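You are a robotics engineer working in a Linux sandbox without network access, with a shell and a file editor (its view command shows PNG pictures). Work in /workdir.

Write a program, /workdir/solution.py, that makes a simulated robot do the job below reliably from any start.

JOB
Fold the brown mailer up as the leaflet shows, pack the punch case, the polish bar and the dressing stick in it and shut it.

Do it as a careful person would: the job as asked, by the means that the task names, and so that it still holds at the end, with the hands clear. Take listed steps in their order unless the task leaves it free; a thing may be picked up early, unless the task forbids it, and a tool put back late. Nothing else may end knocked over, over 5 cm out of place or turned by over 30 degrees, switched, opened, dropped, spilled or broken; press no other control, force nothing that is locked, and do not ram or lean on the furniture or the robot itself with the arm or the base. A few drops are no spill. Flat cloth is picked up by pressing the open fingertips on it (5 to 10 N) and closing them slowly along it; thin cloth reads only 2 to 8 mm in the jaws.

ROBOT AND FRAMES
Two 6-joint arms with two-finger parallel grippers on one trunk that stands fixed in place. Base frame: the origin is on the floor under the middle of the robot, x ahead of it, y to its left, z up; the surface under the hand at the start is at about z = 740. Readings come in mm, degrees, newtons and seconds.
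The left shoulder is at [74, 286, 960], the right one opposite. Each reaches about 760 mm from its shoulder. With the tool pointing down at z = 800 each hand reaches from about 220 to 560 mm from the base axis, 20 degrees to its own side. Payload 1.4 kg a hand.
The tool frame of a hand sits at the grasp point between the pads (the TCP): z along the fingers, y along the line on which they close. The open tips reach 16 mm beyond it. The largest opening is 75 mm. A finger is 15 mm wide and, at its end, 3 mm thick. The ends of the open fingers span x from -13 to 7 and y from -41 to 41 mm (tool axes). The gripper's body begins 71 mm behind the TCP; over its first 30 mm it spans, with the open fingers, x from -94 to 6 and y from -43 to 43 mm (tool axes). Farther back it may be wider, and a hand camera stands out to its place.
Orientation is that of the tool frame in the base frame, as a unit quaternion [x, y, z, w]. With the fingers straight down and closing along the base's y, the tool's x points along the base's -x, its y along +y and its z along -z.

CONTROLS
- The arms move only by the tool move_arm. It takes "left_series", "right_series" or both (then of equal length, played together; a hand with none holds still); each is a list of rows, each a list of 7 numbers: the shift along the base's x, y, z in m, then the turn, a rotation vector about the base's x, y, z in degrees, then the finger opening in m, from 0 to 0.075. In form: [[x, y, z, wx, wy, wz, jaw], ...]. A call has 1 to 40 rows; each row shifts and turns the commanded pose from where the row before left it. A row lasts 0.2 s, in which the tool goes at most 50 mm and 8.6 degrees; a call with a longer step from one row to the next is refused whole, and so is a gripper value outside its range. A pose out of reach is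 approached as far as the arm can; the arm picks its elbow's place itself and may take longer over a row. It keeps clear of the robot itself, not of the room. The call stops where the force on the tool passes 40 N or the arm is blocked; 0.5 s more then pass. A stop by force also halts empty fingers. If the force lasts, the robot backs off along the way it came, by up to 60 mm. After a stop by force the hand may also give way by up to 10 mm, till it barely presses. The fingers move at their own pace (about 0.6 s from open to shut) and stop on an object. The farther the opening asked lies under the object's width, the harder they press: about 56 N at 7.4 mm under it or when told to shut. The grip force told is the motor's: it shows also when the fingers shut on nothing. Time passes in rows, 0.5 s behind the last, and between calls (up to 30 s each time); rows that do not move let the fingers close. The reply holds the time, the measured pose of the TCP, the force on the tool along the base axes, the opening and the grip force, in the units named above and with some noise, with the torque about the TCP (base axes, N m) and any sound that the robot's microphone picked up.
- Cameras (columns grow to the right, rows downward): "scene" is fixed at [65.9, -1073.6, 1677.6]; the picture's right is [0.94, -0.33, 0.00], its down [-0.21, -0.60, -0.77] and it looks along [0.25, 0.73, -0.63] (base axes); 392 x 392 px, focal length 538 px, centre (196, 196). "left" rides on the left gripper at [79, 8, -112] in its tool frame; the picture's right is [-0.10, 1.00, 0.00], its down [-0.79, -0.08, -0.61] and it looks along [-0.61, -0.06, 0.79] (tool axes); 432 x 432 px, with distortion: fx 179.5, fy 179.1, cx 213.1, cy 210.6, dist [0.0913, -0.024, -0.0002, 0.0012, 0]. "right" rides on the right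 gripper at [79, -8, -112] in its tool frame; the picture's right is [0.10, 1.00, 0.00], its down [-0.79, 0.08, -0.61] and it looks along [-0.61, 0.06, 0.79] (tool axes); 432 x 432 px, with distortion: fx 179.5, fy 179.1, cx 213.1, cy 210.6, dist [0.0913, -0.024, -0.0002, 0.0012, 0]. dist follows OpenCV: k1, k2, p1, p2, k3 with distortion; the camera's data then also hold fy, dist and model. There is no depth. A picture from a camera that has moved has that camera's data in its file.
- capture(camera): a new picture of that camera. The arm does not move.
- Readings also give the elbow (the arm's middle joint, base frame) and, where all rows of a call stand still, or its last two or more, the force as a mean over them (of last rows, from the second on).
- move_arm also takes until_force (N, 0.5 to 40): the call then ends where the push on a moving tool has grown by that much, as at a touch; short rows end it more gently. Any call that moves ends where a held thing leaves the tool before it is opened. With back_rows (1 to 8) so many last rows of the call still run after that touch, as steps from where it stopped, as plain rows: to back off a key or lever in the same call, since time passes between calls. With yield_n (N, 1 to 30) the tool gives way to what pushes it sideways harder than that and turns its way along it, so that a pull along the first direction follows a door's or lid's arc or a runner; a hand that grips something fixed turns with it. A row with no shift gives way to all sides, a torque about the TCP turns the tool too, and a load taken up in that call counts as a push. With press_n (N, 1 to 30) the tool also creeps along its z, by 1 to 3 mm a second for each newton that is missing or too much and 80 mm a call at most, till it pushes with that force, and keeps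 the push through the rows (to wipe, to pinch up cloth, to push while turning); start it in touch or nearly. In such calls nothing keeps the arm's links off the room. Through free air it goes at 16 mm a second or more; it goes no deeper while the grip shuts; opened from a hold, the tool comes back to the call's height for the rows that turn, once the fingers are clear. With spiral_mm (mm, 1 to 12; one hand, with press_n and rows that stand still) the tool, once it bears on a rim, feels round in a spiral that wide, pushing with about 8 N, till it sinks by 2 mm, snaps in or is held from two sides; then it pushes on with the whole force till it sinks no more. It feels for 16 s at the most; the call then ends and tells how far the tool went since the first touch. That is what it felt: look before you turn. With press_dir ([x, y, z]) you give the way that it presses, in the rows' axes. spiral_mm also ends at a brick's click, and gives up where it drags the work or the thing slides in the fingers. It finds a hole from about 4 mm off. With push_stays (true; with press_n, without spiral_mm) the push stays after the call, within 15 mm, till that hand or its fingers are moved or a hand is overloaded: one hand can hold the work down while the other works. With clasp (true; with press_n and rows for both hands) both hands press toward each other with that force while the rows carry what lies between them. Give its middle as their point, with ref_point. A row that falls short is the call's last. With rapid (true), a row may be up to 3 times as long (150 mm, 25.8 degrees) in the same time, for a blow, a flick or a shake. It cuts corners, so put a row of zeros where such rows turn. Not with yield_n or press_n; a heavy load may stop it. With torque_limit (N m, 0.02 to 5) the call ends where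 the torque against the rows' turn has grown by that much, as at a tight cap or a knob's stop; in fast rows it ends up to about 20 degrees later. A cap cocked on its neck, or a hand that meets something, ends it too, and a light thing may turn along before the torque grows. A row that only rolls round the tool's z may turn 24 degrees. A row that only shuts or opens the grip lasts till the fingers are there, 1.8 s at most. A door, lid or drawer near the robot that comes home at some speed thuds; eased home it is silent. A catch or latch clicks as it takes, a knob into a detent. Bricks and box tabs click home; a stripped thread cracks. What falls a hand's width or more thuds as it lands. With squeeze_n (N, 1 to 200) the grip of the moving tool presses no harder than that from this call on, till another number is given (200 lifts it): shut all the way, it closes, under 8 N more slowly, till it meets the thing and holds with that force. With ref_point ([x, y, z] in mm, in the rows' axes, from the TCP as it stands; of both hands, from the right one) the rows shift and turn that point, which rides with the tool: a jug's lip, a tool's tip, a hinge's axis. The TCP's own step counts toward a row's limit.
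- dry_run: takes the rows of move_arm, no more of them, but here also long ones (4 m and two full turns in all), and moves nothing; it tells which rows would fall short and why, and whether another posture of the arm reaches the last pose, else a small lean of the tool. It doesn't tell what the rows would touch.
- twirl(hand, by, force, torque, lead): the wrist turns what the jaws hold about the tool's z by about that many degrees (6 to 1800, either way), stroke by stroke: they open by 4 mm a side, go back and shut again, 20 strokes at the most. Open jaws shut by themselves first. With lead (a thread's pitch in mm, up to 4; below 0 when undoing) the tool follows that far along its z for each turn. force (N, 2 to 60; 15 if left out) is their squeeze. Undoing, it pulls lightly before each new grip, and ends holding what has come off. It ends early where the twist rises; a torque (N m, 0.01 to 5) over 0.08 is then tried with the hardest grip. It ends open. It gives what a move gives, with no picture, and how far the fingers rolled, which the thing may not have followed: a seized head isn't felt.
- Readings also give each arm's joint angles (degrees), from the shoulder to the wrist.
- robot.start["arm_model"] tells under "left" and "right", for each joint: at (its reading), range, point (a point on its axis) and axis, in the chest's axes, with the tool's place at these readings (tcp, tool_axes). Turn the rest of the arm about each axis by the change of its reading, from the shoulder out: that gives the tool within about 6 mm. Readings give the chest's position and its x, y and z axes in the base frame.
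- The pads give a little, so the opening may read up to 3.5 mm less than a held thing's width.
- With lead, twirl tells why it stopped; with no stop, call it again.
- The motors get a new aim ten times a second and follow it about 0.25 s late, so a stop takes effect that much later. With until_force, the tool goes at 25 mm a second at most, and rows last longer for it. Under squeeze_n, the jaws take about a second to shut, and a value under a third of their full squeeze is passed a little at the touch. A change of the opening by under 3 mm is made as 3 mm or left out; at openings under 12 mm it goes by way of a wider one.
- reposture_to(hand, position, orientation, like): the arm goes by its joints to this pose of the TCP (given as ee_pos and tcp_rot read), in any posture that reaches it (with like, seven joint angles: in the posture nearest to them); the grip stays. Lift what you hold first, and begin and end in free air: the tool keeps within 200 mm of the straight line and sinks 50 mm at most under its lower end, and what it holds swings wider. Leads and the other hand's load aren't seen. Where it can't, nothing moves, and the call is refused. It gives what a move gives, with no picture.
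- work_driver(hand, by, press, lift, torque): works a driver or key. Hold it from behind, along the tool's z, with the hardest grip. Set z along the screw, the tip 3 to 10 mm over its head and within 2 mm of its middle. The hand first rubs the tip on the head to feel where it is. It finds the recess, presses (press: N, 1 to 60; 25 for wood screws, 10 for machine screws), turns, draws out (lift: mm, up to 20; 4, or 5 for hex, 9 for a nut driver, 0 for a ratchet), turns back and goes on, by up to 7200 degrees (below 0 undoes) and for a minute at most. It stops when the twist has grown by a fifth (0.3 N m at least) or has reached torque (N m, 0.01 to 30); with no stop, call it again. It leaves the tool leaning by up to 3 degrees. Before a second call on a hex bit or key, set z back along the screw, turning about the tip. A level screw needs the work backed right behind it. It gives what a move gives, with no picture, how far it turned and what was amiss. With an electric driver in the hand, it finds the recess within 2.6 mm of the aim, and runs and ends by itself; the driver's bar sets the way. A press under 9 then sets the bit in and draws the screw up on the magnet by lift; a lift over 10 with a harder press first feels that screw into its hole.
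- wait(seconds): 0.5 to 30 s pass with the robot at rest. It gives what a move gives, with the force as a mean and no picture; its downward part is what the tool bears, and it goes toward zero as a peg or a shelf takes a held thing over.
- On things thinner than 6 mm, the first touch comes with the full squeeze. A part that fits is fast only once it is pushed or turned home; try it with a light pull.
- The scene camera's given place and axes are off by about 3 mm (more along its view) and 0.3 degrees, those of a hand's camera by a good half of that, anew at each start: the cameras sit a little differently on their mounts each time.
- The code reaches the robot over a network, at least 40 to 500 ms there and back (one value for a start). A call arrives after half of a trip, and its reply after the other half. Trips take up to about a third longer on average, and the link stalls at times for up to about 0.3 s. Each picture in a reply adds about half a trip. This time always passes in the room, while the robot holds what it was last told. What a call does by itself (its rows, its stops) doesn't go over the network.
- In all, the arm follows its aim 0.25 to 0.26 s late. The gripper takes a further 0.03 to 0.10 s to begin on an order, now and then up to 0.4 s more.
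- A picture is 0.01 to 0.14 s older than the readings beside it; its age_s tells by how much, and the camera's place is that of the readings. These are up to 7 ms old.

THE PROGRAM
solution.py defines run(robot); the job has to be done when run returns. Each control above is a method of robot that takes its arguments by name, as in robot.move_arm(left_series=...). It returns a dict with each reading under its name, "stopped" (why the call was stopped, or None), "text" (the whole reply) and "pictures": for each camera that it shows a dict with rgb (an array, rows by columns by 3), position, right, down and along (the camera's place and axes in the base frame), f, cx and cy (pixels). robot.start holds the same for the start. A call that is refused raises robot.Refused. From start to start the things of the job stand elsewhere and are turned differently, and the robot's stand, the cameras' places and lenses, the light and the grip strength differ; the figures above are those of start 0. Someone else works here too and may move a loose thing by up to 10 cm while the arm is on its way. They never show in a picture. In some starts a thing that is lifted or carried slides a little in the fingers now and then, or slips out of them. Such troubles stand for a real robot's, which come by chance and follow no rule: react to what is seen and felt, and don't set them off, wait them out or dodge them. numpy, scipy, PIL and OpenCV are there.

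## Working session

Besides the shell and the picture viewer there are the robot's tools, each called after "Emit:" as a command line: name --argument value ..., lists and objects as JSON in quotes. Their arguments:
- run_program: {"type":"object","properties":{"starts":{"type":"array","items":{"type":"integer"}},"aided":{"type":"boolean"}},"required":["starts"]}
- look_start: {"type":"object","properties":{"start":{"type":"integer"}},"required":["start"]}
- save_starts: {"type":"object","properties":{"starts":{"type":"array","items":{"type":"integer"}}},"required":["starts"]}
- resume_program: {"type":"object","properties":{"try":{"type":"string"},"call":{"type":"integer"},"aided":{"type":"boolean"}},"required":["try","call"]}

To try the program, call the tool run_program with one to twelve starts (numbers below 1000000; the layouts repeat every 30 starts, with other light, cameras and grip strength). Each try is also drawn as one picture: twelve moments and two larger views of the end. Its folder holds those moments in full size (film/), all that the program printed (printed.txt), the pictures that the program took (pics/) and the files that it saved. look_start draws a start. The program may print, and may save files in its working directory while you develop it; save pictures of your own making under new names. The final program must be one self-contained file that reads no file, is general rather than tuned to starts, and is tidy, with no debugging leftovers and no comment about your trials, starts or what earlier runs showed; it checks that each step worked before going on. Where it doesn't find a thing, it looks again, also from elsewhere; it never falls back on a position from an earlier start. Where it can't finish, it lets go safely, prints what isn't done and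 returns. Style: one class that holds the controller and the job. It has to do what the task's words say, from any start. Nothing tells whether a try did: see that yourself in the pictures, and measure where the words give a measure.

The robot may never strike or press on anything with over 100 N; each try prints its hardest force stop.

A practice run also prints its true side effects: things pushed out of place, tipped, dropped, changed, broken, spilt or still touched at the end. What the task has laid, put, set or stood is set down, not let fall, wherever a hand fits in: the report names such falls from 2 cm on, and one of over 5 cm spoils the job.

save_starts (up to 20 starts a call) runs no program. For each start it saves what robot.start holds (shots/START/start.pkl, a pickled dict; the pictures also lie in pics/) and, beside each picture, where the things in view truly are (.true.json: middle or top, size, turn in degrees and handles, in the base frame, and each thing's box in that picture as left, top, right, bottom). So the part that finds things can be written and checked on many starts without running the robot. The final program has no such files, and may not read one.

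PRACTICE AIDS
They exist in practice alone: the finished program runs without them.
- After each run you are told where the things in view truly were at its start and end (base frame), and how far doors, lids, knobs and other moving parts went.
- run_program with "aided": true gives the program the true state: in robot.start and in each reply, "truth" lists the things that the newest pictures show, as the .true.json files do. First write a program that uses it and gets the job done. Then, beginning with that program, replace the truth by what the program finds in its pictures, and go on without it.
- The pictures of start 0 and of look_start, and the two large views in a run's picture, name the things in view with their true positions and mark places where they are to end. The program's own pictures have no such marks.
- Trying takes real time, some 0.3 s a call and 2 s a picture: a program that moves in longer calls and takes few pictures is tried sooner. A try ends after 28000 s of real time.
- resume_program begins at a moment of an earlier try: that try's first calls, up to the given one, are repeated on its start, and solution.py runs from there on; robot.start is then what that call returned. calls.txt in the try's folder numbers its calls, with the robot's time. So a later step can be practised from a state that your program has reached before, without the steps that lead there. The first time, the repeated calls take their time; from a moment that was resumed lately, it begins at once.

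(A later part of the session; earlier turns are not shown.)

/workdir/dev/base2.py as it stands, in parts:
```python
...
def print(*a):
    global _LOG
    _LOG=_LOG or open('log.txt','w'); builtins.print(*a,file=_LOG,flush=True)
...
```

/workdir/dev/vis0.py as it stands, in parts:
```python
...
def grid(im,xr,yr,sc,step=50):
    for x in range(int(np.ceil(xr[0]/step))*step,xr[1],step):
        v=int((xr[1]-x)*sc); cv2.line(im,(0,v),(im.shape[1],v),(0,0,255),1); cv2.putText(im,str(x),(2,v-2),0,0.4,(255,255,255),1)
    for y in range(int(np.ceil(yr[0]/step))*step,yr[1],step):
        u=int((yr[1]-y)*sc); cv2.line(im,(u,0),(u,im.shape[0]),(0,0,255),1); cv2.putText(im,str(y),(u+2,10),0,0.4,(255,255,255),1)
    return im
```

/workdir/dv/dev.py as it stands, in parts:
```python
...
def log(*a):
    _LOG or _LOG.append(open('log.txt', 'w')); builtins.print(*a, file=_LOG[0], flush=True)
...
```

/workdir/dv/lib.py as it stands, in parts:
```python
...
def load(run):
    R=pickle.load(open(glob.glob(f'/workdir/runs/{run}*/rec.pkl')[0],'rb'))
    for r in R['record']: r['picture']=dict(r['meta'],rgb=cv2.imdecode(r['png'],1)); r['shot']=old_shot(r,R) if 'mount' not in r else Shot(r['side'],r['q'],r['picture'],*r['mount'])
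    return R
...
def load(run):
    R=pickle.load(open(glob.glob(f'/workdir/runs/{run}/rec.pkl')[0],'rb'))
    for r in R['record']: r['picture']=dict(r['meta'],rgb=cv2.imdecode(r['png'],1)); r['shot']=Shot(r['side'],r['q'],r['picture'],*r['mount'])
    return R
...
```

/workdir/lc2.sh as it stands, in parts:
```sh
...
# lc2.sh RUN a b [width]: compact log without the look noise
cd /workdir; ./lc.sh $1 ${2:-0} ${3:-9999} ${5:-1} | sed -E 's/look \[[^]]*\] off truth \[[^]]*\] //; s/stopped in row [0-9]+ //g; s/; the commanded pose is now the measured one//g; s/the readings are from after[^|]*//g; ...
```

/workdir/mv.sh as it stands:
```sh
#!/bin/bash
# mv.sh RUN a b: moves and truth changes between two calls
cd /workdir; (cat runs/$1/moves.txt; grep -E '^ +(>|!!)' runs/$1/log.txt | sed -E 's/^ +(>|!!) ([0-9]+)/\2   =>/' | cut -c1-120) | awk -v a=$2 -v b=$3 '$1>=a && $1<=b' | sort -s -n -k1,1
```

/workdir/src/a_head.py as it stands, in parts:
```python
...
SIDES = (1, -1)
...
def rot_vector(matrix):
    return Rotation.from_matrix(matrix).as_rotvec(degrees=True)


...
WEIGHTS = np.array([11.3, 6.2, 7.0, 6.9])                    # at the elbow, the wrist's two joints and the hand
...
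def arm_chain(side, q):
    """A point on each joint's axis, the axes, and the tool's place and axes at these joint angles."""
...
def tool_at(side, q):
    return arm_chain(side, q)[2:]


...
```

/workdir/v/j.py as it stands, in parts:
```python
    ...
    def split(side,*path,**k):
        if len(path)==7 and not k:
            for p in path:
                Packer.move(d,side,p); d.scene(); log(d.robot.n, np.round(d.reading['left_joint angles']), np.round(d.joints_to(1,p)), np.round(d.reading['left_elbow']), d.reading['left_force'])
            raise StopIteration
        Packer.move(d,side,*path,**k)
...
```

```bash
cd /workdir; ./sm.sh 101; ./mv.sh 101_start36 225 300 | cut -c1-170
```

```text
101_start30 s:pu@47 s:po@66 s:dr@84 s:po@104 >CF@122 CF@141 RF@159 >RB@185 RB@201 >EL@230 EL@246 ER@272 SF@298 WR@315{rfrea=103(90) rbaea=102(90) rto=67(82) rin=107(98)} WL@362{back=87(90) again14} RuntimeError: the mailer is not to be seen Trouble as I roll the left wall in: the side wall slips out of the pinch
101_start32 s:pu@47 s:pu@66 s:dr@85 >CF@105 CF@124 RF@144 >RB@170 RB@186 >EL@213 EL@229 ER@255 SF@280 WR@297{rfrea=81(90) rbaea=104(90) rto=69(90) rin=105(90)} WL@343{lfrea=80(90) lbaea=80(90) lto=76(89) lin=58(90)} p:pu@386 p:po@413 p:dr@441 GL@469 GR@491 T@512 LID@538 None@560  
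101_start33 s:pu@47 s:dr@66 >CF@84 CF@103 RF@124 >RB@148 RB@164 RB@184 >EL@210 EL@226 ER@254 SF@282 WR@299{rfrea=104(90) rbaea=103(90) rto=66(81) rin=109(98)} WL@364{lfrea=82(90) lbaea=81(90) lto=71(90) lin=106(90)} p:pu@408 p:pu@427 p:po@452 p:dr@477 GL@503 GR@527 T@548 LID@575{tuck=82(88)} None@600  
101_start35 s:pu@47 >CF@66 CF@85 RF@105 >RB@133 RB@149 >EL@174 EL@190 ER@216 SF@243 WR@260{rfrea=81(90) rbaea=81(90) rto=64(85) rin=111(94)} WL@306{lfrea=82(90) lbaea=81(90) lto=59(90) lin=95(89)} p:pu@351 p:po@378 p:dr@405 GL@431 GR@451 T@472 LID@499 None@523  
101_start36 s:pu@47 s:po@70 s:po@89 >CF@109 >CF@128 >CF@147 CF@166 RF@185 >RB@211 RB@227 >EL@255 EL@271 >RB@297 RB@313 RB@328 RB@343 RB@358  
101_start38 s:po@47 s:dr@65 >CF@84 >CF@103 >CF@122 CF@138 RF@158 >RB@185 RB@201 >EL@227 EL@243 ER@270 SF@296 WR@313{rfrea=82(90) rbaea=82(90) rto=69(86) rin=107(93)} WL@358{lfrea=82(90) lbaea=81(90) lto=62(90)} p:pu@402 p:po@430 p:dr@457 GL@485 GR@508 T@531{tuck=45(40)} LID@555{back=92(89)} None@580  
101_start39 s:po@47 s:dr@67 >CF@85 >CF@104 CF@123 RF@142 >RB@169 RB@185 >EL@213 EL@229 ER@255 SF@282 WR@299{rfrea=81(90) rbaea=81(90) rto=63(89) rin=110(91)} WL@348 >WL@386{again14} >WL@414{again14} RuntimeError: the mailer is not to be seen Trouble as I roll the left wall in: the side wall slips out of the pinch
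101_start40 s:pu@47 s:dr@68 >CF@86 >CF@105 CF@124 RF@144 >RB@171 RB@187 >EL@215 EL@231 >RB@257 >ER@273 ER@289 SF@316 WR@333{rfrea=103(90) rbaea=102(90) rto=69(82) rin=107(98)} WL@377{tuck=17(-0) again14} >WL@429{again14} >WL@457 >WL@473 >WL@488 >WL@503  Trouble as I roll the left wall in: the side wall slips out of the pinch
225 shots_from:806 l at[31 233 190] e[-2.7 4.2 -6. ] r[0 0 0] F[-3 0 0] j74.6/0 r at[5 -146 190] e[4.1 1. 0.5] r[1 0 0] F[-2 1 0] j74.6/0
228 raise_back:1071 r at[90 -117 90] e[5.9 0.7 1.2] r[0 1 0] F[-9 -3 -1] j74.6/0
229 pinch:951 r at[100 -125 29] e[4.2 2.4 4.5] r[0 1 0] F[-7 -2 0] j69.6/0
230 pinch:952 r at[100 -125 7] e[1.7 1. 1.2] r[0 2 0] F[-4 -2 1] j69.6/0
231 settle:775 r at[100 -125 7] e[3.5 1.1 -1.1] r[0 0 0] F[0 2 0] j69.6/0
232 settle:775 r at[100 -125 7] e[-2.2 -0.7 -1.3] r[0 0 0] F[-10 -4 1] j69.6/0
233 settle:775 r at[100 -125 7] e[2.1 -0.1 2.3] r[0 0 0] F[0 1 0] j69.6/0
234 pinch:954 r at[100 -125 -1] e[0.7 0.9 -3.1] r[0 0 0] F[4 2 20] j69.6/0
235 pinch:955 r at[96 -125 4] e[-6.8 0.1 -4.3] r[1 1 0] F[7 0 19] j60.5/14
235   => back=9
236 pinch:956 r at[81 -125 27] e[-7.3 -1.1 -1.1] r[1 2 1] F[2 1 12] j59.8/10
236   => back=60 rbaea=-7
237 raise_back:1079 l at[90 160 61] e[-4.3 2.3 -4.2] r[0 0 0] F[-7 -1 2] j35.8/0
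238 raise_back:1080 l at[84 131 48] e[-3.6 2.2 -3.5] r[0 0 0] F[-7 -1 2] j35.8/0
239 grip:778 l at[84 131 48] e[-3.3 1.3 -1.6] r[0 1 1] F[4 0 0] j2.2/50
239   => lbaea=5
240 raise_back:1084 r at[83 -125 33] e[-3.2 -4.1 10.9] r[1 -1 0] F[1 1 -2] j74.9/0 l at[84 131 48] e[0.4 1.3 -5. ] r[0 -1 0] F[-2 -1 3] j2.2/50
240   => rbaea=-2
241 raise_back:1085 r at[20 -215 130] e[-1.5 0.8 -2. ] r[0 0 1] F[-3 1 -1] j39.1/0
242 raise_back:1087 l at[22 124 45] e[-1.3 4.9 -6.4] r[-1 2 2] F[-1 1 12] j2.4/50
242   => back=149 lbaea=-35 rbaea=-27 m=[360 -46   4]
243 raise_back:1088 l at[63 131 54] e[-2.7 2.6 -8.2] r[0 0 1] F[-6 -1 1] j2.2/50
243   => back=86 lbaea=-16 m=[396 -58  21]
244 grip:778 l at[63 131 54] e[-3.2 1.9 -7.7] r[0 0 1] F[0 0 1] j36.0/0
244   => back=80
245 raise_back:1092 l at[64 160 68] e[-2. 1.2 -7.1] r[0 0 0] F[-1 -1 -2] j36.0/0
246 withdraw:797 l at[27 232 190] e[-1.6 0.8 -3.6] r[0 0 0] F[1 1 -2] j74.9/0 r at[-3 -147 190] e[5.5 1.6 0.8] r[1 0 0] F[1 0 0] j74.9/0
246   => rbaea=-12
247 shots_from:806 l at[20 272 190] e[-4.5 1. -5.3] r[0 0 0] F[1 0 1] j74.9/0 r at[-16 -186 190] e[4.9 1.6 1.8] r[0 1 0] F[2 -1 1] j74.9/0
250 shots_from:806 l at[-58 178 160] e[-2.3 1.7 -4.2] r[0 0 0] F[2 0 1] j74.9/0 r at[-78 -81 160] e[5.7 1. 0.8] r[1 0 1] F[2 0 1] j74.9/0
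253 shots_from:806 l at[27 232 190] e[-2.8 2.5 -6.6] r[0 0 0] F[-2 -1 -1] j74.9/0 r at[-3 -147 190] e[4.6 0.9 -0.4] r[1 0 0] F[0 -1 1] j74.9/0
256 carry_to:1002 r at[-83 -40 119] e[5.2 -1.8 1.6] r[0 1 0] F[6 3 0] j51.1/0
257 carry_to:1003 r at[-68 -40 46] e[5.2 -0.6 1.7] r[0 1 0] F[-4 -1 1] j51.1/0
258 grip:778 r at[-68 -40 46] e[4.3 -0.7 -0.8] r[0 1 0] F[0 1 0] j2.4/50
258   => m=[400 -56  21]
259 carry_to:1007 r at[-61 -40 46] e[7. -1.2 -0.7] r[0 1 0] F[-1 -1 2] j2.4/50
259   => front=88 m=[404  -3   0]
260 grip:778 r at[-61 -40 46] e[7.3 -0.9 -1.2] r[0 1 0] F[0 -2 0] j30.2/0
260   => front=80 back=77
261 carry_to:1010 r at[-63 -40 121] e[7.2 0.3 0.5] r[0 1 0] F[-1 -1 -2] j30.2/0
262 withdraw:797 l at[-20 190 190] e[-2. 2.5 -6. ] r[0 0 0] F[-1 1 0] j74.9/0 r at[-20 -190 190] e[4. 1.4 0.3] r[1 0 0] F[5 0 2] j74.9/0
263 shots_from:806 l at[-30 230 190] e[-3. 0.4 -5.7] r[0 0 0] F[1 -1 0] j74.9/0 r at[-30 -230 190] e[3.6 1.8 -0.3] r[0 1 0] F[4 0 2] j74.9/0
266 shots_from:806 l at[-100 130 160] e[-1. 1.9 -5.5] r[0 0 0] F[2 0 0] j74.9/0 r at[-100 -130 160] e[3.8 1.3 -0.8] r[1 0 0] F[3 1 1] j74.9/0
269 shots_from:806 l at[-20 190 190] e[-2.9 1. -6.5] r[0 0 0] F[-2 -1 0] j74.9/0 r at[-20 -190 190] e[6.7 0.8 -1.4] r[1 0 0] F[-2 1 0] j74.9/0
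272 hold_down:920 r at[-49 -45 111] e[7.7 1.9 -1.3] r[1 0 0] F[-1 -1 1] j0.0/28
273 hold_down:921 r at[-8 -38 12] e[2.8 3.1 -1.5] r[1 0 0] F[-3 -1 2] j0.0/29
274 settle:775 r at[-8 -38 12] e[1. 0.8 0.1] r[1 0 0] F[-3 -1 0] j0.0/28
275 hold_down:923 r at[-5 -37 5] e[-2.4 -1.3 -3.5] r[0 1 0] F[0 0 12] j0.0/28
276 fold_ear:1116 l at[105 175 98] e[-2.9 1.4 -5.6] r[0 0 0] F[-9 0 0] j0.0/38
277 fold_ear:1117 l at[105 117 16] e[-4. 1.8 -5.4] r[0 0 0] F[3 1 2] j0.0/37
278   => back=66 lbaea=119
279 fold_ear:1118 l at[45 51 18] e[-7.2 3.5 -13.4] r[1 1 0] F[-3 1 1] j0.0/38
279   => back=57 lbaea=135 rbaea=-8
280 fold_ear:1120 l at[-2 173 101] e[-4. -1. -1.9] r[0 1 0] F[4 1 -3] j0.0/38
280   => lbaea=73
281 fold_ear:1116 l at[-117 166 107] e[-0.6 2. -1.4] r[0 0 0] F[4 1 0] j0.0/38
282 fold_ear:1117 l at[-101 124 18] e[-1.8 1.3 -5.7] r[0 0 0] F[-3 3 4] j0.0/37
283   => front=76 lfrea=149
284 fold_ear:1118 l at[-34 56 19] e[-14.7 3.1 -11.2] r[1 2 -1] F[1 1 2] j0.0/37
284   => lfrea=171
285 fold_ear:1120 l at[-34 153 111] e[-5.3 2.3 -7.7] r[0 0 0] F[2 -1 -2] j0.0/38
285   => lfrea=91
286 fold_ears:1100 l at[-29 191 190] e[-2.8 -0.2 -6.4] r[1 0 0] F[-2 -2 -3] j74.9/0
287 fold_ears:1101 r at[-49 -45 111] e[3.9 -1.1 1.3] r[0 0 0] F[4 4 -1] j0.0/28
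288 withdraw:797 l at[-29 191 190] e[-2.9 -0.2 -6.3] r[1 0 0] F[-2 0 -1] j74.9/0 r at[-28 -189 190] e[4.7 0.5 -0.6] r[1 0 0] F[1 2 -1] j74.6/0
289 shots_from:806 l at[-39 231 190] e[-4. 0.9 -5.8] r[0 0 0] F[1 1 -1] j74.9/0 r at[-38 -229 190] e[4.4 1.9 0.4] r[0 1 0] F[1 0 0] j74.6/0
292 shots_from:806 l at[-109 131 160] e[-1.1 1.3 -5.4] r[0 0 0] F[2 -1 0] j74.9/0 r at[-109 -129 160] e[5.2 2.6 0.4] r[1 0 0] F[3 0 1] j74.6/0
295 shots_from:806 l at[-29 191 190] e[-1.7 0.2 -6.3] r[1 0 0] F[-1 -1 0] j74.9/0 r at[-28 -189 190] e[6.3 1.9 -1. ] r[1 0 0] F[-2 2 0] j74.6/0
298 carry_to:1002 r at[-89 -40 118] e[6. 3.8 0.2] r[0 1 0] F[-3 -7 0] j49.7/0
299 carry_to:1003 r at[-70 -40 45] e[3.9 2. -2.1] r[0 1 0] F[-1 0 3] j49.7/0
300 grip:778 r at[-70 -40 45] e[3.4 1.9 -2.6] r[0 1 0] F[-1 0 0] j2.2/50
300   => m=[408  -3   0]
```

```bash
cd /workdir; cat dv/lib.py | head -40; cat > v/lag.py <<'E'
import pickle,glob,numpy as np
exec(open('src/a_head.py').read())
np.set_printoptions(precision=2,suppress=True,linewidth=200)
def grav(side,q):
    points, axes, tcp, tool = arm_chain(side, q)
    loads = np.vstack([points[2:5], tcp + tool @ (-40, 0, -90)])
    levers = np.array([WEIGHTS[first:] @ (loads[first:] - point) for first, point in zip((0, 0, 1, 2, 3, 3), points)])
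    return (levers[:, 0] * axes[:, 1] - levers[:, 1] * axes[:, 0]) / 1000
for d in sorted(glob.glob('runs/101*')):
    R=pickle.load(open(d+'/rec.pkl','rb'))
    for side in SIDES:
        L=[l for l in R['lag'] if l[0]==side]
        e=np.array([l[2]-l[1] for l in L]); tr=np.array([l[3] for l in L]); g=np.array([grav(side,l[2]) for l in L])
        out=[];res=[]
        for j in range(6):
            A=np.c_[np.ones(len(e)),tr[:,j],g[:,j]-g[:,j].mean()] if j else np.c_[np.ones(len(e)),tr[:,j],0*tr[:,j]]
            c=np.linalg.lstsq(A,e[:,j],rcond=None)[0]; out.append(c); res.append(np.std(e[:,j]-A@c))
        out=np.array(out)
        print(d[9:],side,len(e),'mean',out[:,0],'tr',out[:,1],'g',out[1:,2],'res',np.array(res))
print(g.mean(0),g.std(0))
E
python3 v/lag.py
```

```text
import pickle,sys,time,json,glob,os
SRC=''.join(open(f).read()+'\n' for f in sorted(glob.glob('/workdir/src/*.py')))
open('/tmp/all.py','w').write(SRC)
exec(compile(SRC,'/tmp/all.py','exec'))
np.set_printoptions(precision=1,suppress=True,linewidth=200)
from scipy.spatial import cKDTree
def box(x,y,z,d=6):
    g=[np.linspace(a,b,max(2,int(abs(b-a)/d)+1)) for a,b in (x,y,z)]; P=np.stack(np.meshgrid(*g,indexing='ij'),-1); m=np.ones(P.shape[:3],bool); m[1:-1,1:-1,1:-1]=0; return P[m]
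import functools
@functools.lru_cache(None)
def hand_parts(j,s):
    parts={}; f=[]
    for z in np.arange(16,-61,-3.):
        x0=np.interp(z,[-60,-55,-42,16],[-72,-70,-55,-9]); t=np.interp(z,[-60,0,16],[21,5,3])
        for x in np.linspace(x0,6.5,int((6.5-x0)/4)+2):
            for sg in (1,-1): f+=[(x,sg*j/2,z),(x,sg*(j/2+t),z)]
    parts['finger']=np.array(f); w=max(43,j/2+22)
    parts['rack']=np.r_[box((-94,-70),(-w,w),(-71,-60)),box((-94,6),(-43,43),(-88,-71))]
    a=np.radians(np.arange(0,360,15)); parts['cyl']=np.array([(-44+28*np.cos(b),28*np.sin(b),z) for b in a for z in np.arange(-200,-88,8.)])
    parts['cam']=np.r_[box((66,92),(8*s-13,8*s+13),(-133,-107)),box((-16,70),(8*s-5,8*s+5),(-125,-115))]
    return parts
def wrist_cloud(s,q):
    pts,ax,tcp,R=arm_chain(s,q); out=[]; a=np.radians(np.arange(0,360,30))
    def tube(p0,p1,r):
        d=unit(p1-p0); u=unit(np.cross(d,[0.3,0.5,0.8])); v=np.cross(d,u); t=np.linspace(0,1,int(norm(p1-p0)/10)+2)
        return ((p0+(p1-p0)*t[:,None])[:,None]+r*(np.cos(a)[:,None]*u+np.sin(a)[:,None]*v)).reshape(-1,3)
    W=pts[4]
    return np.vstack([tube(W+(pts[3]-W)*0.4,W+(pts[3]-W)*1.4,32),tube(pts[3],pts[2],30),tube(W,W+85*ax[4]*s,30)])
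def cloud(s,pose):
    parts={k:v@pose.axes.T+pose.tcp for k,v in hand_parts(int(pose.jaw or 0),s).items()}
    parts['arm']=wrist_cloud(s,joints_for(s,pose.tcp,pose.axes)); return parts
def pdist(P,name,frames):
    R,t=frames.turns[NUMBER[name]],frames.shifts[NUMBER[name]]; L=(P-t)@R; a=PANELS[name].outline
    L=L[(abs(L[:,2])<25)&(L[:,:2]>a.min(0)-25).all(1)&(L[:,:2]<a.max(0)+25).all(1)]
    if not len(L): return 99
    b=np.roll(a,-1,0); e=b-a
    w=L[:,None,:2]-a; u=np.clip((w*e).sum(-1)/(e*e).sum(-1),0,1); de=np.linalg.norm(w-u[...,None]*e,axis=-1).min(1)
    cr=((a[:,1]>L[:,None,1])!=(b[:,1]>L[:,None,1]))&(L[:,None,0]<a[:,0]+(L[:,None,1]-a[:,1])*e[:,0]/np.where(e[:,1]==0,1e-9,e[:,1]))
    return np.hypot(np.where(cr.sum(1)%2==1,0,de),np.maximum(abs(L[:,2]-1.5)-1.5,0)).min()
def body_gap(P):
start30 1 87 mean [-0.04  0.26 -0.15  0.07  0.16 -0.19] tr [-0.06  0.1   0.17 -0.08  0.07 -0.15] g [-0.03 -0.02 -0.34  0.67  5.89] res [0.21 0.48 0.61 0.56 0.35 0.79]
start30 -1 86 mean [-0.19  0.03  0.47 -0.22 -0.48 -0.36] tr [-0.01 -0.05 -0.21  0.09  0.03  0.06] g [ 0.05  0.11  0.26 -0.27  9.53] res [0.34 0.59 1.09 0.8  0.83 0.6 ]
start32 1 108 mean [-0.03 -0.06 -0.05  0.08 -0.06 -0.14] tr [-0.02  0.04 -0.02  0.15 -0.01 -0.05] g [-0.02 -0.27  0.76  0.15 -0.88] res [0.17 0.17 0.4  0.43 0.21 0.62]
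start32 -1 107 mean [-0.01 -0.37  0.34  0.39  0.43 -0.25] tr [ 0.05  0.1   0.05 -0.11  0.04  0.02] g [ 0.09  0.15  0.16  0.7  23.62] res [0.19 0.42 0.58 0.6  0.41 0.73]
start33 1 112 mean [-0.09 -0.19  0.12  0.04  0.05 -0.02] tr [-0.02  0.01 -0.1  -0.02 -0.01 -0.02] g [ 0.03  0.02  0.07  0.33 -6.21] res [0.23 0.37 0.53 0.48 0.22 0.66]
start33 -1 112 mean [ 0.18  0.03 -0.4   0.27  0.17  0.22] tr [-0.1   0.06  0.08  0.1  -0.01 -0.12] g [-0.04 -0.42  0.42 -0.08 -3.26] res [0.34 0.44 0.67 0.49 0.26 0.55]
start35 1 98 mean [ 0.    0.18 -0.07 -0.08 -0.05 -0.1 ] tr [-0.02  0.01  0.04  0.06 -0.27 -0.08] g [-0.02 -0.17  0.03 -1.83  7.57] res [0.18 0.3  0.76 0.57 0.91 0.33]
start35 -1 98 mean [-0.07  0.13  0.25 -0.13  0.18 -0.03] tr [-0.01  0.13 -0.   -0.13  0.03 -0.08] g [-0.04  0.16 -0.33  0.35 11.65] res [0.28 0.3  0.61 0.59 0.43 0.79]
start36 1 84 mean [-0.   -0.22  0.9  -0.62  0.08  0.11] tr [-0.01 -0.01 -0.14 -0.2  -0.02 -0.  ] g [ 0.01  0.4  -0.3   0.23  2.03] res [0.24 0.26 0.62 0.6  0.23 0.33]
start36 -1 84 mean [-0.19  0.61 -0.52  0.01 -0.37 -0.12] tr [-0.12  0.06  0.04  0.33  0.04 -0.09] g [-0.05 -0.43  0.2   0.66  1.18] res [0.41 0.79 0.83 0.5  0.61 0.41]
start38 1 110 mean [-0.06 -0.13  0.6  -0.37  0.04 -0.04] tr [-0.01  0.   -0.12 -0.13 -0.02 -0.05] g [ 0.04  0.34 -0.35  0.03  7.62] res [0.22 0.25 0.49 0.52 0.16 0.32]
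start38 -1 110 mean [-0.06  0.29  0.02 -0.04  0.4   0.04] tr [-0.04  0.22  0.2  -0.05  0.01 -0.1 ] g [-0.02 -0.09 -0.25  0.84 14.02] res [0.25 0.52 0.59 0.53 0.28 0.33]
start39 1 94 mean [-0.19 -0.26  0.01  0.2  -0.11 -0.02] tr [-0.08 -0.07 -0.09 -0.06 -0.09 -0.03] g [ 0.11 -0.05  0.14  0.23 -5.32] res [0.23 0.32 0.46 0.59 0.2  0.69]
start39 -1 93 mean [-0.07  0.12  0.22 -0.22 -0.03 -0.05] tr [ 0.02  0.04 -0.09 -0.06  0.03  0.02] g [-0.02  0.05 -0.14  0.17  7.38] res [0.2  0.32 0.32 0.41 0.23 0.27]
start40 1 109 mean [-0.06 -0.3   0.76 -0.27  0.08 -0.04] tr [ 0.05  0.01 -0.22 -0.34  0.01  0.  ] g [ 0.06  0.4  -0.83  0.08 12.2 ] res [0.36 0.41 0.92 0.72 0.45 0.39]
start40 -1 110 mean [-0.14  0.14  0.21 -0.24 -0.38 -0.1 ] tr [-0.06 -0.06 -0.16  0.11 -0.06 -0.05] g [ 0.01  0.04  0.11 -0.46  4.52] res [0.34 0.5  0.89 0.85 0.56 0.39]
[ 0.    6.05  5.17  0.33  0.16 -0.01] [0.   1.54 0.49 0.3  0.15 0.01]
```

```bash
cd /workdir; cat > v/lag.py <<'E'
import pickle,glob,numpy as np
import matplotlib; matplotlib.use('Agg'); import matplotlib.pyplot as plt
exec(open('src/a_head.py').read())
fig,ax=plt.subplots(8,4,figsize=(16,14))
for i,d in enumerate(sorted(glob.glob('runs/101*'))):
    R=pickle.load(open(d+'/rec.pkl','rb'))
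    for k,side in enumerate(SIDES):
        L=[l for l in R['lag'] if l[0]==side]
        e=np.array([tool_at(side,l[2])[0]-tool_at(side,l[1])[0] for l in L])
        r=np.array([rot_vector(tool_at(side,l[2])[1]@tool_at(side,l[1])[1].T) for l in L])
        ax[i,2*k].plot(e); ax[i,2*k].set_ylim(-12,12); ax[i,2*k].grid(); ax[i,2*k+1].plot(r); ax[i,2*k+1].set_ylim(-2,2); ax[i,2*k+1].grid(); ax[i,2*k].set_ylabel(d[9:])
plt.tight_layout(); plt.savefig('v/a.png',dpi=75)
E
python3 v/lag.py
```

```text
Traceback (most recent call last):
  File "/workdir/v/lag.py", line 2, in <module>
    import matplotlib; matplotlib.use('Agg'); import matplotlib.pyplot as plt
    ^^^^^^^^^^^^^^^^^
ModuleNotFoundError: No module named 'matplotlib'
```

View /workdir/v/a.png

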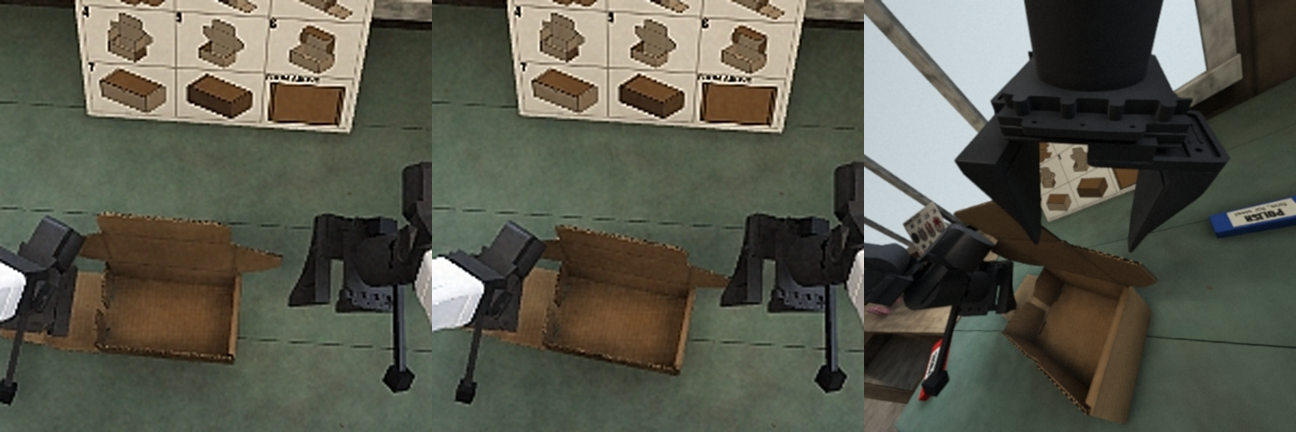

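```bash
cd /workdir; cat > v/lag.py <<'E'
import pickle,glob,numpy as np
exec(open('src/a_head.py').read())
np.set_printoptions(precision=0,suppress=True,linewidth=250)
for i,d in enumerate(sorted(glob.glob('runs/101*'))):
    R=pickle.load(open(d+'/rec.pkl','rb'))
    for k,side in enumerate(SIDES):
        L=[l for l in R['lag'] if l[0]==side]
        e=np.array([tool_at(side,l[2])[0]-tool_at(side,l[1])[0] for l in L])
        r=np.array([rot_vector(tool_at(side,l[2])[1]@tool_at(side,l[1])[1].T) for l in L])
        n=len(e)//12
        print(d[14:],'lr'[k],' '.join('%d,%d,%d'%tuple(np.round(np.median(c,0))) for c in np.array_split(e,8)),'|',' '.join('%.1f,%.1f,%.1f'%tuple(np.median(c,0)) for c in np.array_split(r,3)))
E
python3 v/lag.py; grep -c 'left the tool' runs/101*/log.txt; grep '!!' runs/101_start36/log.txt | cut -c1-250; head -12 runs/101_start36/moves.txt
```

```text
30 l 0,0,0 0,0,0 0,0,0 1,0,0 0,1,-4 2,2,-2 2,1,-2 -2,0,1 | -0.0,-0.0,0.0 0.1,0.0,0.2 0.6,0.2,-0.3
30 r -1,0,-1 -1,0,-2 -1,-1,-1 -1,0,0 5,1,1 -5,0,-7 -4,-1,-5 -1,0,0 | -0.0,0.1,0.0 0.1,0.1,0.0 0.3,0.3,0.6
32 l 0,-1,0 -1,0,0 -1,0,0 -1,1,0 0,1,1 0,0,2 0,0,2 0,0,1 | -0.0,-0.0,0.0 0.1,0.1,-0.1 -0.1,-0.1,-0.3
32 r 0,0,-1 0,0,0 -1,0,1 -1,0,3 -2,-1,3 -5,-5,-4 -5,-4,-3 -5,-5,-2 | -0.1,0.0,-0.1 -0.2,-0.0,-0.2 -1.1,0.4,0.6
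33 l -1,0,-1 -2,1,-1 -1,1,-1 -1,0,0 -1,1,1 0,1,0 1,2,1 -1,0,2 | -0.0,0.0,0.1 -0.1,0.0,0.1 0.2,-0.0,-0.0
33 r -1,0,-1 -1,-1,0 -1,1,1 -1,2,1 -1,2,2 3,0,2 3,1,3 3,1,4 | -0.0,0.1,0.1 -0.1,0.0,-0.1 -0.1,0.0,-0.2
35 l -1,0,-1 0,0,-1 1,-1,0 1,-1,-1 2,-1,-1 -1,1,-1 0,0,-1 1,0,-1 | 0.1,0.0,0.0 -0.2,0.0,-0.1 0.2,0.1,-0.1
35 r 0,0,-1 0,0,-1 -2,-1,-5 -2,-2,-4 -1,-1,-5 0,-1,0 1,-2,0 1,-2,0 | -0.1,0.1,-0.1 -0.5,0.3,-0.4 0.1,0.1,0.2
36 l -1,0,-1 0,0,-1 -1,0,-1 -2,1,-1 -2,1,-4 -3,1,-6 -3,0,-6 -2,0,-6 | -0.0,0.1,0.1 0.0,0.0,0.1 0.2,0.0,0.2
36 r 0,0,-1 -1,0,-1 0,0,0 0,0,0 3,1,0 5,1,0 6,2,0 6,1,0 | -0.0,0.1,-0.1 -0.0,0.1,-0.1 0.8,0.2,0.2
38 l -1,0,-1 0,1,-1 -1,0,-2 0,0,-1 0,1,-2 -1,1,-2 -2,0,-3 -3,1,-4 | -0.1,0.0,-0.0 0.0,0.1,0.1 -0.0,-0.0,0.1
38 r 0,0,-1 0,0,0 0,-1,0 -1,-1,-2 0,-1,-3 1,-1,-4 2,-2,-3 2,-3,-2 | -0.1,-0.0,-0.1 -0.5,0.2,-0.2 -0.7,0.5,-0.2
39 l 0,0,-1 0,0,-1 -1,1,0 0,1,1 -1,2,1 -1,2,3 -1,1,2 0,1,3 | 0.1,-0.0,0.0 -0.1,-0.1,0.1 -0.1,0.1,0.3
39 r -1,0,-1 -1,0,-1 0,0,-2 1,-1,-2 1,0,-2 2,0,-2 -2,0,0 0,0,-3 | -0.1,-0.0,-0.0 0.1,0.0,0.0 -0.0,0.1,-0.1
40 l -1,0,-1 0,1,-1 -2,1,-1 -4,1,-5 -5,1,-5 -5,1,-5 -1,1,1 -1,2,1 | 0.0,0.1,0.1 0.4,-0.1,0.1 -0.3,-0.0,-0.1
40 r 0,0,0 -1,0,0 -2,0,0 3,1,-1 2,1,0 1,0,-1 -1,1,-1 -3,0,-7 | 0.0,0.0,-0.1 0.8,-0.1,0.0 0.0,0.3,0.2
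runs/101_start30/log.txt:3
runs/101_start32/log.txt:1
runs/101_start33/log.txt:3
runs/101_start35/log.txt:3
runs/101_start36/log.txt:1
runs/101_start38/log.txt:1
runs/101_start39/log.txt:2
runs/101_start40/log.txt:1
   !! 199 ['stopped in row 6 (right hand): the held thing left the tool; the commanded pose is now the measured one']
2 shots_from:806 l at[30 190 190] e[-2.4 1. -0.9] r[0 0 0] F[3 1 0] j74.9/0 r at[30 -190 190] e[-1. 0.8 -1.6] r[0 0 0] F[-3 0 2] j74.9/0
5 shots_from:806 l at[-40 80 160] e[0.3 -0.3 -1. ] r[0 0 0] F[0 1 1] j74.9/0 r at[-40 -80 160] e[0.2 0.2 -0.6] r[0 0 0] F[-1 0 2] j74.9/0
8 shots_from:806 l at[0 240 70] e[-2.7 0.9 1.2] r[0 0 0] F[-2 -1 0] j74.9/0 r at[0 -240 70] e[-1.7 3.4 0.4] r[0 0 0] F[-2 0 -1] j74.9/0
11 shots_from:806 l at[60 200 80] e[-1.6 0.3 -1.6] r[0 0 0] F[-3 2 0] j74.9/0 r at[60 -200 80] e[-0.8 0.4 1.5] r[0 0 0] F[-4 0 0] j74.9/0
14 shots_from:806 l at[-40 160 200] e[2.8 0.4 -0.9] r[0 0 0] F[2 -2 1] j74.9/0 r at[-40 -160 200] e[-0.2 -1.7 0.1] r[0 0 0] F[2 1 1] j74.9/0
17 shots_from:806 l at[60 100 80] e[-2. 0.2 -1.5] r[0 0 0] F[0 0 2] j74.9/0 r at[60 -100 80] e[-0.3 0. -1. ] r[0 0 0] F[0 1 1] j74.9/0
20 shots_from:806 l at[40 100 80] e[-0.5 -0.8 0.6] r[0 0 0] F[0 0 1] j74.9/0 r at[40 -100 80] e[0.8 0.9 1.9] r[0 0 0] F[0 1 0] j74.9/0
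23 shots_from:806 l at[0 160 160] e[2.4 0.1 0.1] r[0 0 0] F[2 0 0] j74.9/0 r at[0 -160 160] e[0.7 -0.2 -1.7] r[0 0 0] F[1 0 -1] j74.9/0
26 shots_from:806 l at[60 390 210] e[0.2 -3.2 -2.9] r[0 0 0] F[-2 0 -1] j74.9/0 r at[60 -390 210] e[-1.9 0.2 -2.1] r[0 0 0] F[-3 1 0] j74.9/0
29 shots_from:806 l at[40 120 80] e[-1.3 1.9 -2.7] r[0 1 0] F[1 0 2] j74.9/0 r at[40 -120 80] e[-0.5 0.9 -3.6] r[0 0 0] F[1 0 1] j74.9/0
32 shots_from:806 l at[-20 160 120] e[-2. 0.9 -0.7] r[0 0 0] F[1 0 -1] j74.9/0 r at[-20 -160 120] e[-1.1 0.1 -1.2] r[0 0 0] F[0 -1 -1] j74.9/0
35 shots_from:806 l at[60 280 120] e[0.2 1. -1.1] r[0 0 0] F[-2 -2 1] j74.9/0 r at[60 -280 120] e[-0.8 -0. -0. ] r[0 0 0] F[0 1 1] j74.9/0
```

```bash
cd /workdir; cat > v/lag2.py <<'E'
import re,sys,numpy as np
np.set_printoptions(precision=0,suppress=True,linewidth=250)
for d in sys.argv[1:]:
    steps={int(m[1]):m[2] for l in open(f'runs/{d}/log.txt') if (m:=re.match(r'== (\d+) t=\d+ (.*)',l))}
    acc=[];cur=None
    for l in open(f'runs/{d}/moves.txt'):
        n=int(l.split()[0])
        st=max([k for k in steps if k<n],default=None)
        if st!=cur:
            if acc: print(cur,steps.get(cur,'')[:28].ljust(28),np.mean(acc[-3:],0))
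            acc=[];cur=st
        if 'shots_from' in l: acc.append([float(x) for e in re.findall(r' e\[([^\]]*)\]',l) for x in e.split()])
E
python3 v/lag2.py 101_start36 101_start32; ./mv.sh 101_start36 128 150 | cut -c1-190 | head -14
```

```text
None                              [-0.  1. -1. -1.  0. -1.]
47 slide the punch case         [-0. -0. -1. -0. -1. -0.]
70 slide the polish bar         [-1. -1. -1. -0. -1.  0.]
89 slide the polish bar         [-1.  1. -1.  1.  0. -1.]
109 take the blank to where I cr [-1.  0.  0. -1. -0.  1.]
128 take the blank to where I cr [-2.  2. -1.  0. -0.  1.]
147 take the blank to where I cr [-1.  2. -1. -0. -0.  1.]
166 crease the front wall        [-0.  1. -2. -1. -1.  1.]
185 raise the front wall         [-2.  1. -5.  4.  0. -1.]
211 take the blank to where I ra [-2.  3. -5.  4.  1.  0.]
227 raise the back wall          [-3.  2. -5.  5.  1.  1.]
255 take the blank to where I fo [-2.  1. -6.  5.  1. -1.]
271 fold the left ears in        [-2.  1. -6.  5.  2. -0.]
297 take the blank to where I ra [-4.  0. -6.  6.  1. -0.]
313 raise the back wall          [-2.  1. -5.  5.  0. -0.]
328 raise the back wall          [-2.  1. -6.  5.  1. -0.]
None                              [-1. -1. -0. -0.  1. -0.]
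47 slide the punch case         [-1. -0. -0. -0. -1. -0.]
66 slide the punch case         [-1. -1. -0. -1. -1. -0.]
85 slide the dressing stick     [-1. -0. -1. -1. -1. -0.]
105 take the blank to where I cr [-1. -0. -1. -1. -0.  1.]
124 crease the front wall        [-1. -0. -0. -1. -1.  1.]
144 raise the front wall         [-1.  1. -0. -1. -1.  2.]
170 take the blank to where I ra [-1.  0. -1. -1. -0.  3.]
186 raise the back wall          [-1.  1. -1. -2. -1.  3.]
213 take the blank to where I fo [-1.  0. -0. -2. -1.  3.]
229 fold the left ears in        [-0.  1. -0. -2. -1.  4.]
255 fold the right ears in       [-0.  1.  0. -2. -1.  3.]
280 stand the front wall up      [-1.  1. -0. -2. -1.  3.]
297 roll the right wall in       [ 0.  0.  2. -5. -4. -4.]
343 roll the left wall in        [-0.  0.  2. -5. -5. -4.]
386 pack the punch case          [ 0.  0.  2. -5. -5. -3.]
413 pack the polish bar          [ 0.  1.  2. -6. -5. -3.]
441 pack the dressing stick      [-0.  0.  2. -6. -5. -2.]
469 bend the left wing           [-0.  0.  2. -6. -5. -3.]
491 bend the right wing          [-0. -0.  2. -6. -5. -2.]
512 bend the tuck flap           [-0.  1.  1. -6. -5. -2.]
129 slide_to:979 l at[-9 210 110] e[-1.5 -1.2 -0.9] r[0 0 0] F[2 0 1] j0.0/39 r at[-15 -210 110] e[0.1 -1.8 0.1] r[0 0 0] F[0 -1 1] j0.0/38
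130 slide_to:980 l at[-9 210 14] e[-2.6 -1.1 1. ] r[0 0 0] F[0 0 2] j0.0/39 r at[-15 -210 14] e[-0.2 0.1 -1.6] r[0 0 0] F[-1 -1 1] j0.0/39
131 slide_to:981 l at[-9 210 2] e[-2.3 0.9 -0.2] r[0 0 0] F[-4 0 9] j0.0/39 r at[-15 -210 2] e[-0.6 -0.7 -1.4] r[0 0 0] F[1 0 8] j0.0/39
132 slide_to:987 l at[-14 201 2] e[-0.7 -4.6 0.1] r[-1 0 0] F[0 4 8] j0.0/39 r at[86 -207 2] e[5.3 -4.1 -1.6] r[-1 -1 0] F[-6 1 6] j0.0/38
132   => m=[354 -49  18]
133 slide_to:987 l at[-14 201 2] e[-0.6 -4.5 0.1] r[-1 0 0] F[0 2 7] j0.0/39 r at[86 -207 2] e[5.5 -3.7 -1.6] r[-1 -1 0] F[-1 -1 5] j0.0/38
134 slide_to:987 l at[-14 201 2] e[-0.6 -4.3 -0. ] r[-1 0 0] F[2 1 8] j0.0/38 r at[86 -207 2] e[5.5 -3.1 -1.8] r[-1 -1 0] F[-4 -2 6] j0.0/38
135 slide_to:987 l at[-14 201 2] e[-0.5 -3.7 0.1] r[-1 0 0] F[-2 2 6] j0.0/38 r at[86 -207 2] e[5.2 -2.8 -1.8] r[-1 -1 0] F[-3 -2 6] j0.0/39
136 slide_to:991 l at[-14 201 14] e[-1.4 -0.7 -0.8] r[0 0 0] F[1 0 -1] j0.0/38 r at[86 -207 14] e[-0.2 -0.9 -0.4] r[-1 0 0] F[1 0 -1] j0.0/39
137 slide_to:992 l at[-14 201 110] e[-1.4 -1.3 -1.8] r[0 0 0] F[0 1 -2] j0.0/38 r at[86 -207 110] e[-1.9 -2.4 -2.6] r[-1 0 0] F[0 1 -2] j0.0/38
138 withdraw:797 l at[99 208 190] e[-2.8 -0.5 -1.7] r[0 0 0] F[-3 1 -1] j74.9/0 r at[-56 -139 190] e[-0.5 2.6 -0.8] r[0 0 0] F[0 2 1] j74.4/0
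139 shots_from:806 l at[106 248 190] e[-2.1 2.1 -0.8] r[0 0 0] F[2 -1 1] j74.9/0 r at[-81 -172 190] e[0.2 0.1 0.9] r[0 0 0] F[2 -1 1] j74.4/0
142 shots_from:806 l at[2 185 160] e[-0.9 1.6 -0.9] r[0 0 0] F[1 -1 1] j74.9/0 r at[-104 -52 160] e[-0.3 -0. 0.4] r[0 0 0] F[-3 -1 -1] j74.4/0
145 shots_from:806 l at[99 208 190] e[-1.7 2.1 -1.8] r[0 0 0] F[-2 1 0] j74.9/0 r at[-56 -139 190] e[0.9 -0.8 0.5] r[0 0 0] F[-2 2 -1] j74.4/0
```

```bash
cd /workdir; python3 - <<'E'
import pickle,re,glob,numpy as np
np.set_printoptions(precision=0,suppress=True,linewidth=250)
for d in sorted(glob.glob('runs/101*')):
    R=pickle.load(open(d+'/rec.pkl','rb')); L=open(d+'/log.txt').read().split('\n')
    out=[];prev=None
    for l in L:
        if m:=re.match(r'== (\d+) t=\d+ (.*)',l): st=m[2]; n=m[1]
        if m:=re.match(r'cal True \[([^\]]*)\]',l): prev=np.array(m[1].split(),float)
        if m:=re.match(r' +look \[([^\]]*)\]',l):
            p=np.array(m[1].split(),float)
            if st.startswith('take the blank to where I crease'): out.append(f'@{n} {prev}->{p}')
            prev=p
    print(d[14:],R['stations']['front'],' '.join(out))
E
./mv.sh 101_start36 110 120 | cut -c1-190
```

```text
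30 [385. -40.  22.] @122 [332. -10.  20.]->[376. -34.  21.]
32 [382.  40. -22.] @105 [353. -24. -26.]->[381.  30. -22.]
33 [360. -40.  25.] @84 [304. -47.  20.]->[348. -43.  23.]
35 [385.  40. -22.] @66 [359. -21.  -9.]->[380.  28. -19.]
36 [364. -40.  24.] @109 [289. -34.  -7.]->[317. -48.   9.] @128 [317. -48.   9.]->[348. -48.  18.] @147 [348. -48.  18.]->[359. -44.  21.]
38 [344.  40. -29.] @84 [290.  53.  14.]->[294.  46. -10.] @103 [294.  46. -10.]->[327.  45. -24.] @122 [327.  45. -24.]->[336.  43. -27.]
39 [368. -40.  23.] @85 [334.  42.  18.]->[361. -23.  22.] @104 [361. -23.  22.]->[367. -37.  23.]
40 [332. -40.  32.] @86 [308. -46.  11.]->[326. -39.  27.] @105 [326. -39.  27.]->[333. -41.  31.]
110 slide_to:979 l at[-9 210 110] e[3. -1.5 1.3] r[0 0 0] F[0 0 2] j0.0/38 r at[8 -210 110] e[1.6 -0.4 0.2] r[0 0 -1] F[-1 0 -2] j0.0/26
111 slide_to:980 l at[-9 210 14] e[-0.2 -2.5 -0.3] r[0 0 0] F[0 0 3] j0.0/39 r at[8 -210 14] e[0.9 -0.1 -0.4] r[0 0 0] F[-3 0 2] j0.0/26
112 slide_to:981 l at[-9 210 2] e[-1.8 -0.4 -0.5] r[0 0 0] F[-1 -1 8] j0.0/39 r at[8 -210 2] e[-0.3 0. -0.8] r[0 0 0] F[3 1 7] j0.0/27
113 slide_to:987 l at[-41 178 2] e[-5.6 -0.2 -0.1] r[0 1 0] F[3 2 6] j0.0/39 r at[192 -172 2] e[-27.6 -11. -5.5] r[-2 6 0] F[-8 -4 7] j0.0/26
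113   => m=[324 -49   9]
114 slide_to:987 l at[-41 178 2] e[-5.5 -0.5 -0.1] r[0 1 0] F[3 2 6] j0.0/38 r at[192 -172 2] e[-8.2 -5.1 -4.6] r[-1 2 0] F[-7 -3 7] j0.0/26
115 slide_to:987 l at[-41 178 2] e[-5.4 -0.6 -0.2] r[0 1 0] F[0 2 7] j0.0/38 r at[192 -172 2] e[60.2 16.4 0.1] r[3 -13 0] F[-5 -2 1] j0.0/26
116 slide_to:987 l at[-41 178 2] e[-5.1 -0.4 -0.2] r[0 1 0] F[-1 2 7] j0.0/39 r at[192 -172 2] e[35.6 11.7 -3.8] r[3 -7 1] F[4 0 4] j0.0/26
117 slide_to:991 l at[-41 178 14] e[-1.4 0.4 0.3] r[0 0 0] F[-3 0 0] j0.0/39 r at[192 -172 14] e[0.5 0.1 1.1] r[0 0 0] F[1 0 -2] j0.0/26
118 slide_to:992 l at[-41 178 110] e[0.1 0.6 -0.6] r[0 0 0] F[-2 0 -1] j0.0/39 r at[192 -172 110] e[0.2 0.3 -0.8] r[0 0 0] F[0 0 -2] j0.0/26
119 withdraw:797 l at[99 208 190] e[-1.8 -0.3 -0.9] r[0 0 0] F[-3 -1 -2] j74.4/0 r at[-56 -139 190] e[2.1 -2.6 -0.5] r[0 0 0] F[2 -1 0] j74.6/0
120 shots_from:806 l at[106 248 190] e[-1.3 1.5 0.5] r[0 0 0] F[1 0 1] j74.4/0 r at[-81 -172 190] e[-1.2 -0.4 1.5] r[0 0 0] F[1 -1 1] j74.6/0
```

```bash
cd /workdir; ./mv.sh 101_start33 408 452 | grep -v shots_from | cut -c1-190; grep -n 'pack ' runs/101_start33/log.txt | tail -8; ls runs/101_start33; grep -h '!!' runs/101*/log.txt | sed -E 's/^ *!! [0-9]+ //; s/row [0-9]+/row N/' | sort | uniq -c | cut -c1-220
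```

```text
409 sees_pack:857 l at[141 319 124] e[-0.7 2.2 -0.3] r[0 0 0] F[-4 0 -1] j74.9/0 r at[-20 -185 190] e[2.9 -0.1 1.1] r[0 0 0] F[-2 1 -1] j74.9/0
411 pick:1434 l at[109 332 80] e[-0.4 1.8 0.2] r[0 0 0] F[2 0 2] j67.9/0
412 pick:1435 l at[144 334 25] e[-0.2 1.7 2.9] r[0 0 0] F[8 -1 -2] j67.9/0
413 settle:775 l at[144 334 25] e[0.6 0.6 1.2] r[0 0 0] F[1 0 1] j67.9/0
414 pick:1437 l at[144 334 3] e[0.2 1. -1.2] r[0 0 0] F[1 -1 1] j67.9/0
415 grip:778 l at[144 334 3] e[0. 0.6 -5.3] r[0 0 0] F[-1 1 0] j42.0/17
416   => ['stopped in row 5 (left hand): the held thing left the tool; the commanded pose is now the measured one']
417 pick:1441 l at[90 332 110] e[1.5 2.1 -0.4] r[0 0 0] F[2 0 -1] j0.0/0
418 withdraw:797 l at[-21 195 190] e[2.7 1. 2.2] r[0 0 0] F[2 0 0] j74.6/0 r at[-20 -185 190] e[3.3 -0.1 1.3] r[0 0 0] F[1 0 0] j74.9/0
428 sees_pack:857 l at[140 321 124] e[-1.9 2.9 2.8] r[0 0 0] F[-4 0 -1] j74.6/0 r at[-19 -185 190] e[2.7 1.1 1.9] r[0 0 0] F[-1 1 -1] j74.9/0
430 pick:1434 l at[94 337 80] e[0.5 2.2 1.1] r[0 0 0] F[3 0 1] j67.7/0
431 pick:1435 l at[117 338 25] e[-1. 0.5 0.7] r[0 0 0] F[-1 -1 0] j67.7/0
432 pick:1437 l at[117 338 3] e[-1.7 0.3 1.4] r[0 0 0] F[0 0 0] j67.7/0
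433 grip:778 l at[117 338 3] e[-2.4 0.1 -1.1] r[0 0 0] F[-1 0 1] j41.8/18
434 pick:1441 l at[81 336 110] e[-3.3 0.4 -5.3] r[0 0 0] F[4 0 -3] j41.8/17
435 pack:1464 l at[-13 14 120] e[-3.4 2.1 -7. ] r[0 1 0] F[-6 8 -3] j41.8/18
436 pack:1466 l at[9 14 22] e[-4.5 5.1 -6.7] r[1 1 0] F[-3 2 1] j41.8/18
437 settle:775 l at[9 14 22] e[-1. 0.1 -1.1] r[0 0 0] F[-3 2 -1] j41.8/17
438 pack:1468 l at[12 14 10] e[-0.8 -0.7 1.9] r[0 1 0] F[-3 1 0] j41.8/17
439 grip:778 l at[12 14 10] e[3. -5. 2.7] r[-1 0 0] F[-2 1 -1] j51.8/0
440 pack:1470 l at[-12 14 115] e[4.9 -2.4 6.4] r[0 -1 0] F[0 2 -1] j51.8/0
442 pack:1474 l at[-40 160 140] e[3.9 -1.8 2.1] r[0 0 0] F[6 -4 1] j51.8/0
443 withdraw:797 l at[-21 195 190] e[1. 0.4 -1.3] r[1 0 0] F[-1 0 -1] j74.9/0 r at[-19 -185 190] e[3.5 1. 2.1] r[0 0 0] F[-1 0 0] j74.9/0
121:   pack punch [535.9 314.5  92. ] true [542. 315. 748.  92.   0.]
124:== 427 t=961 pack the punch case
125:   pack punch [510.7 317.9  96.7] true [517. 317. 748.  97.   0.]
127:== 452 t=1012 pack the polish bar
128:   pack polis [ 392.6 -345.4    6.7] true [ 402. -346.  748. -174.    0.]
130:== 477 t=1061 pack the dressing stick
131:   pack dress [ 534.7 -323.8  146.7] true [ 544. -322.  748.  147.    0.]
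154:DONE {'slide the punch case': 1, 'slide the dressing stick': 1, 'take the blank to where I crease the front wall': 1, 'crease the front wall': 1, 'raise the front wall': 1, 'take the blank to where I raise the back wall': 1, 'raise the back wall': 2, 'take the blank to where I fold the left ears in': 1, 'fold the left ears in': 1, 'fold the right ears in': 1, 'stand the front wall up': 1, 'roll the right wall in': 1, 'roll the left wall in': 1, 'pack the punch case': 2, 'pack the polish bar': 1, 'pack the dressing stick': 1, 'bend the left wing': 1, 'bend the right wing': 1, 'bend the tuck flap': 1, 'shut the lid': 1}
calls.txt
film
film.png
log.txt
moves.txt
pics
printed.txt
rec.pkl
solution.py
      2 ["right hand out of reach, approached as far as the arm can: row N (row 1: the arm would meet the robot's body; "]
      1 ["right hand out of reach, approached as far as the arm can: row N (row 2: the arm would meet the robot's body; "]
      2 ['heard: click, click', 'stopped in row N (right hand): the held thing left the tool; the commanded pose is now the measured one']
      9 ['heard: click, click']
      2 ['right hand out of reach, approached as far as the arm can: row N (row 1: the arm would meet the other arm; sho']
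      1 ['right hand out of reach, approached as far as the arm can: row N (row 9: the arm would meet the other arm; sho']
      5 ['stopped in row N (left hand): the held thing left the tool; the commanded pose is now the measured one']
      8 ['stopped in row N (right hand): the held thing left the tool; the commanded pose is now the measured one']
      6 ['the left forearm leant on something, up to 17 N']
```

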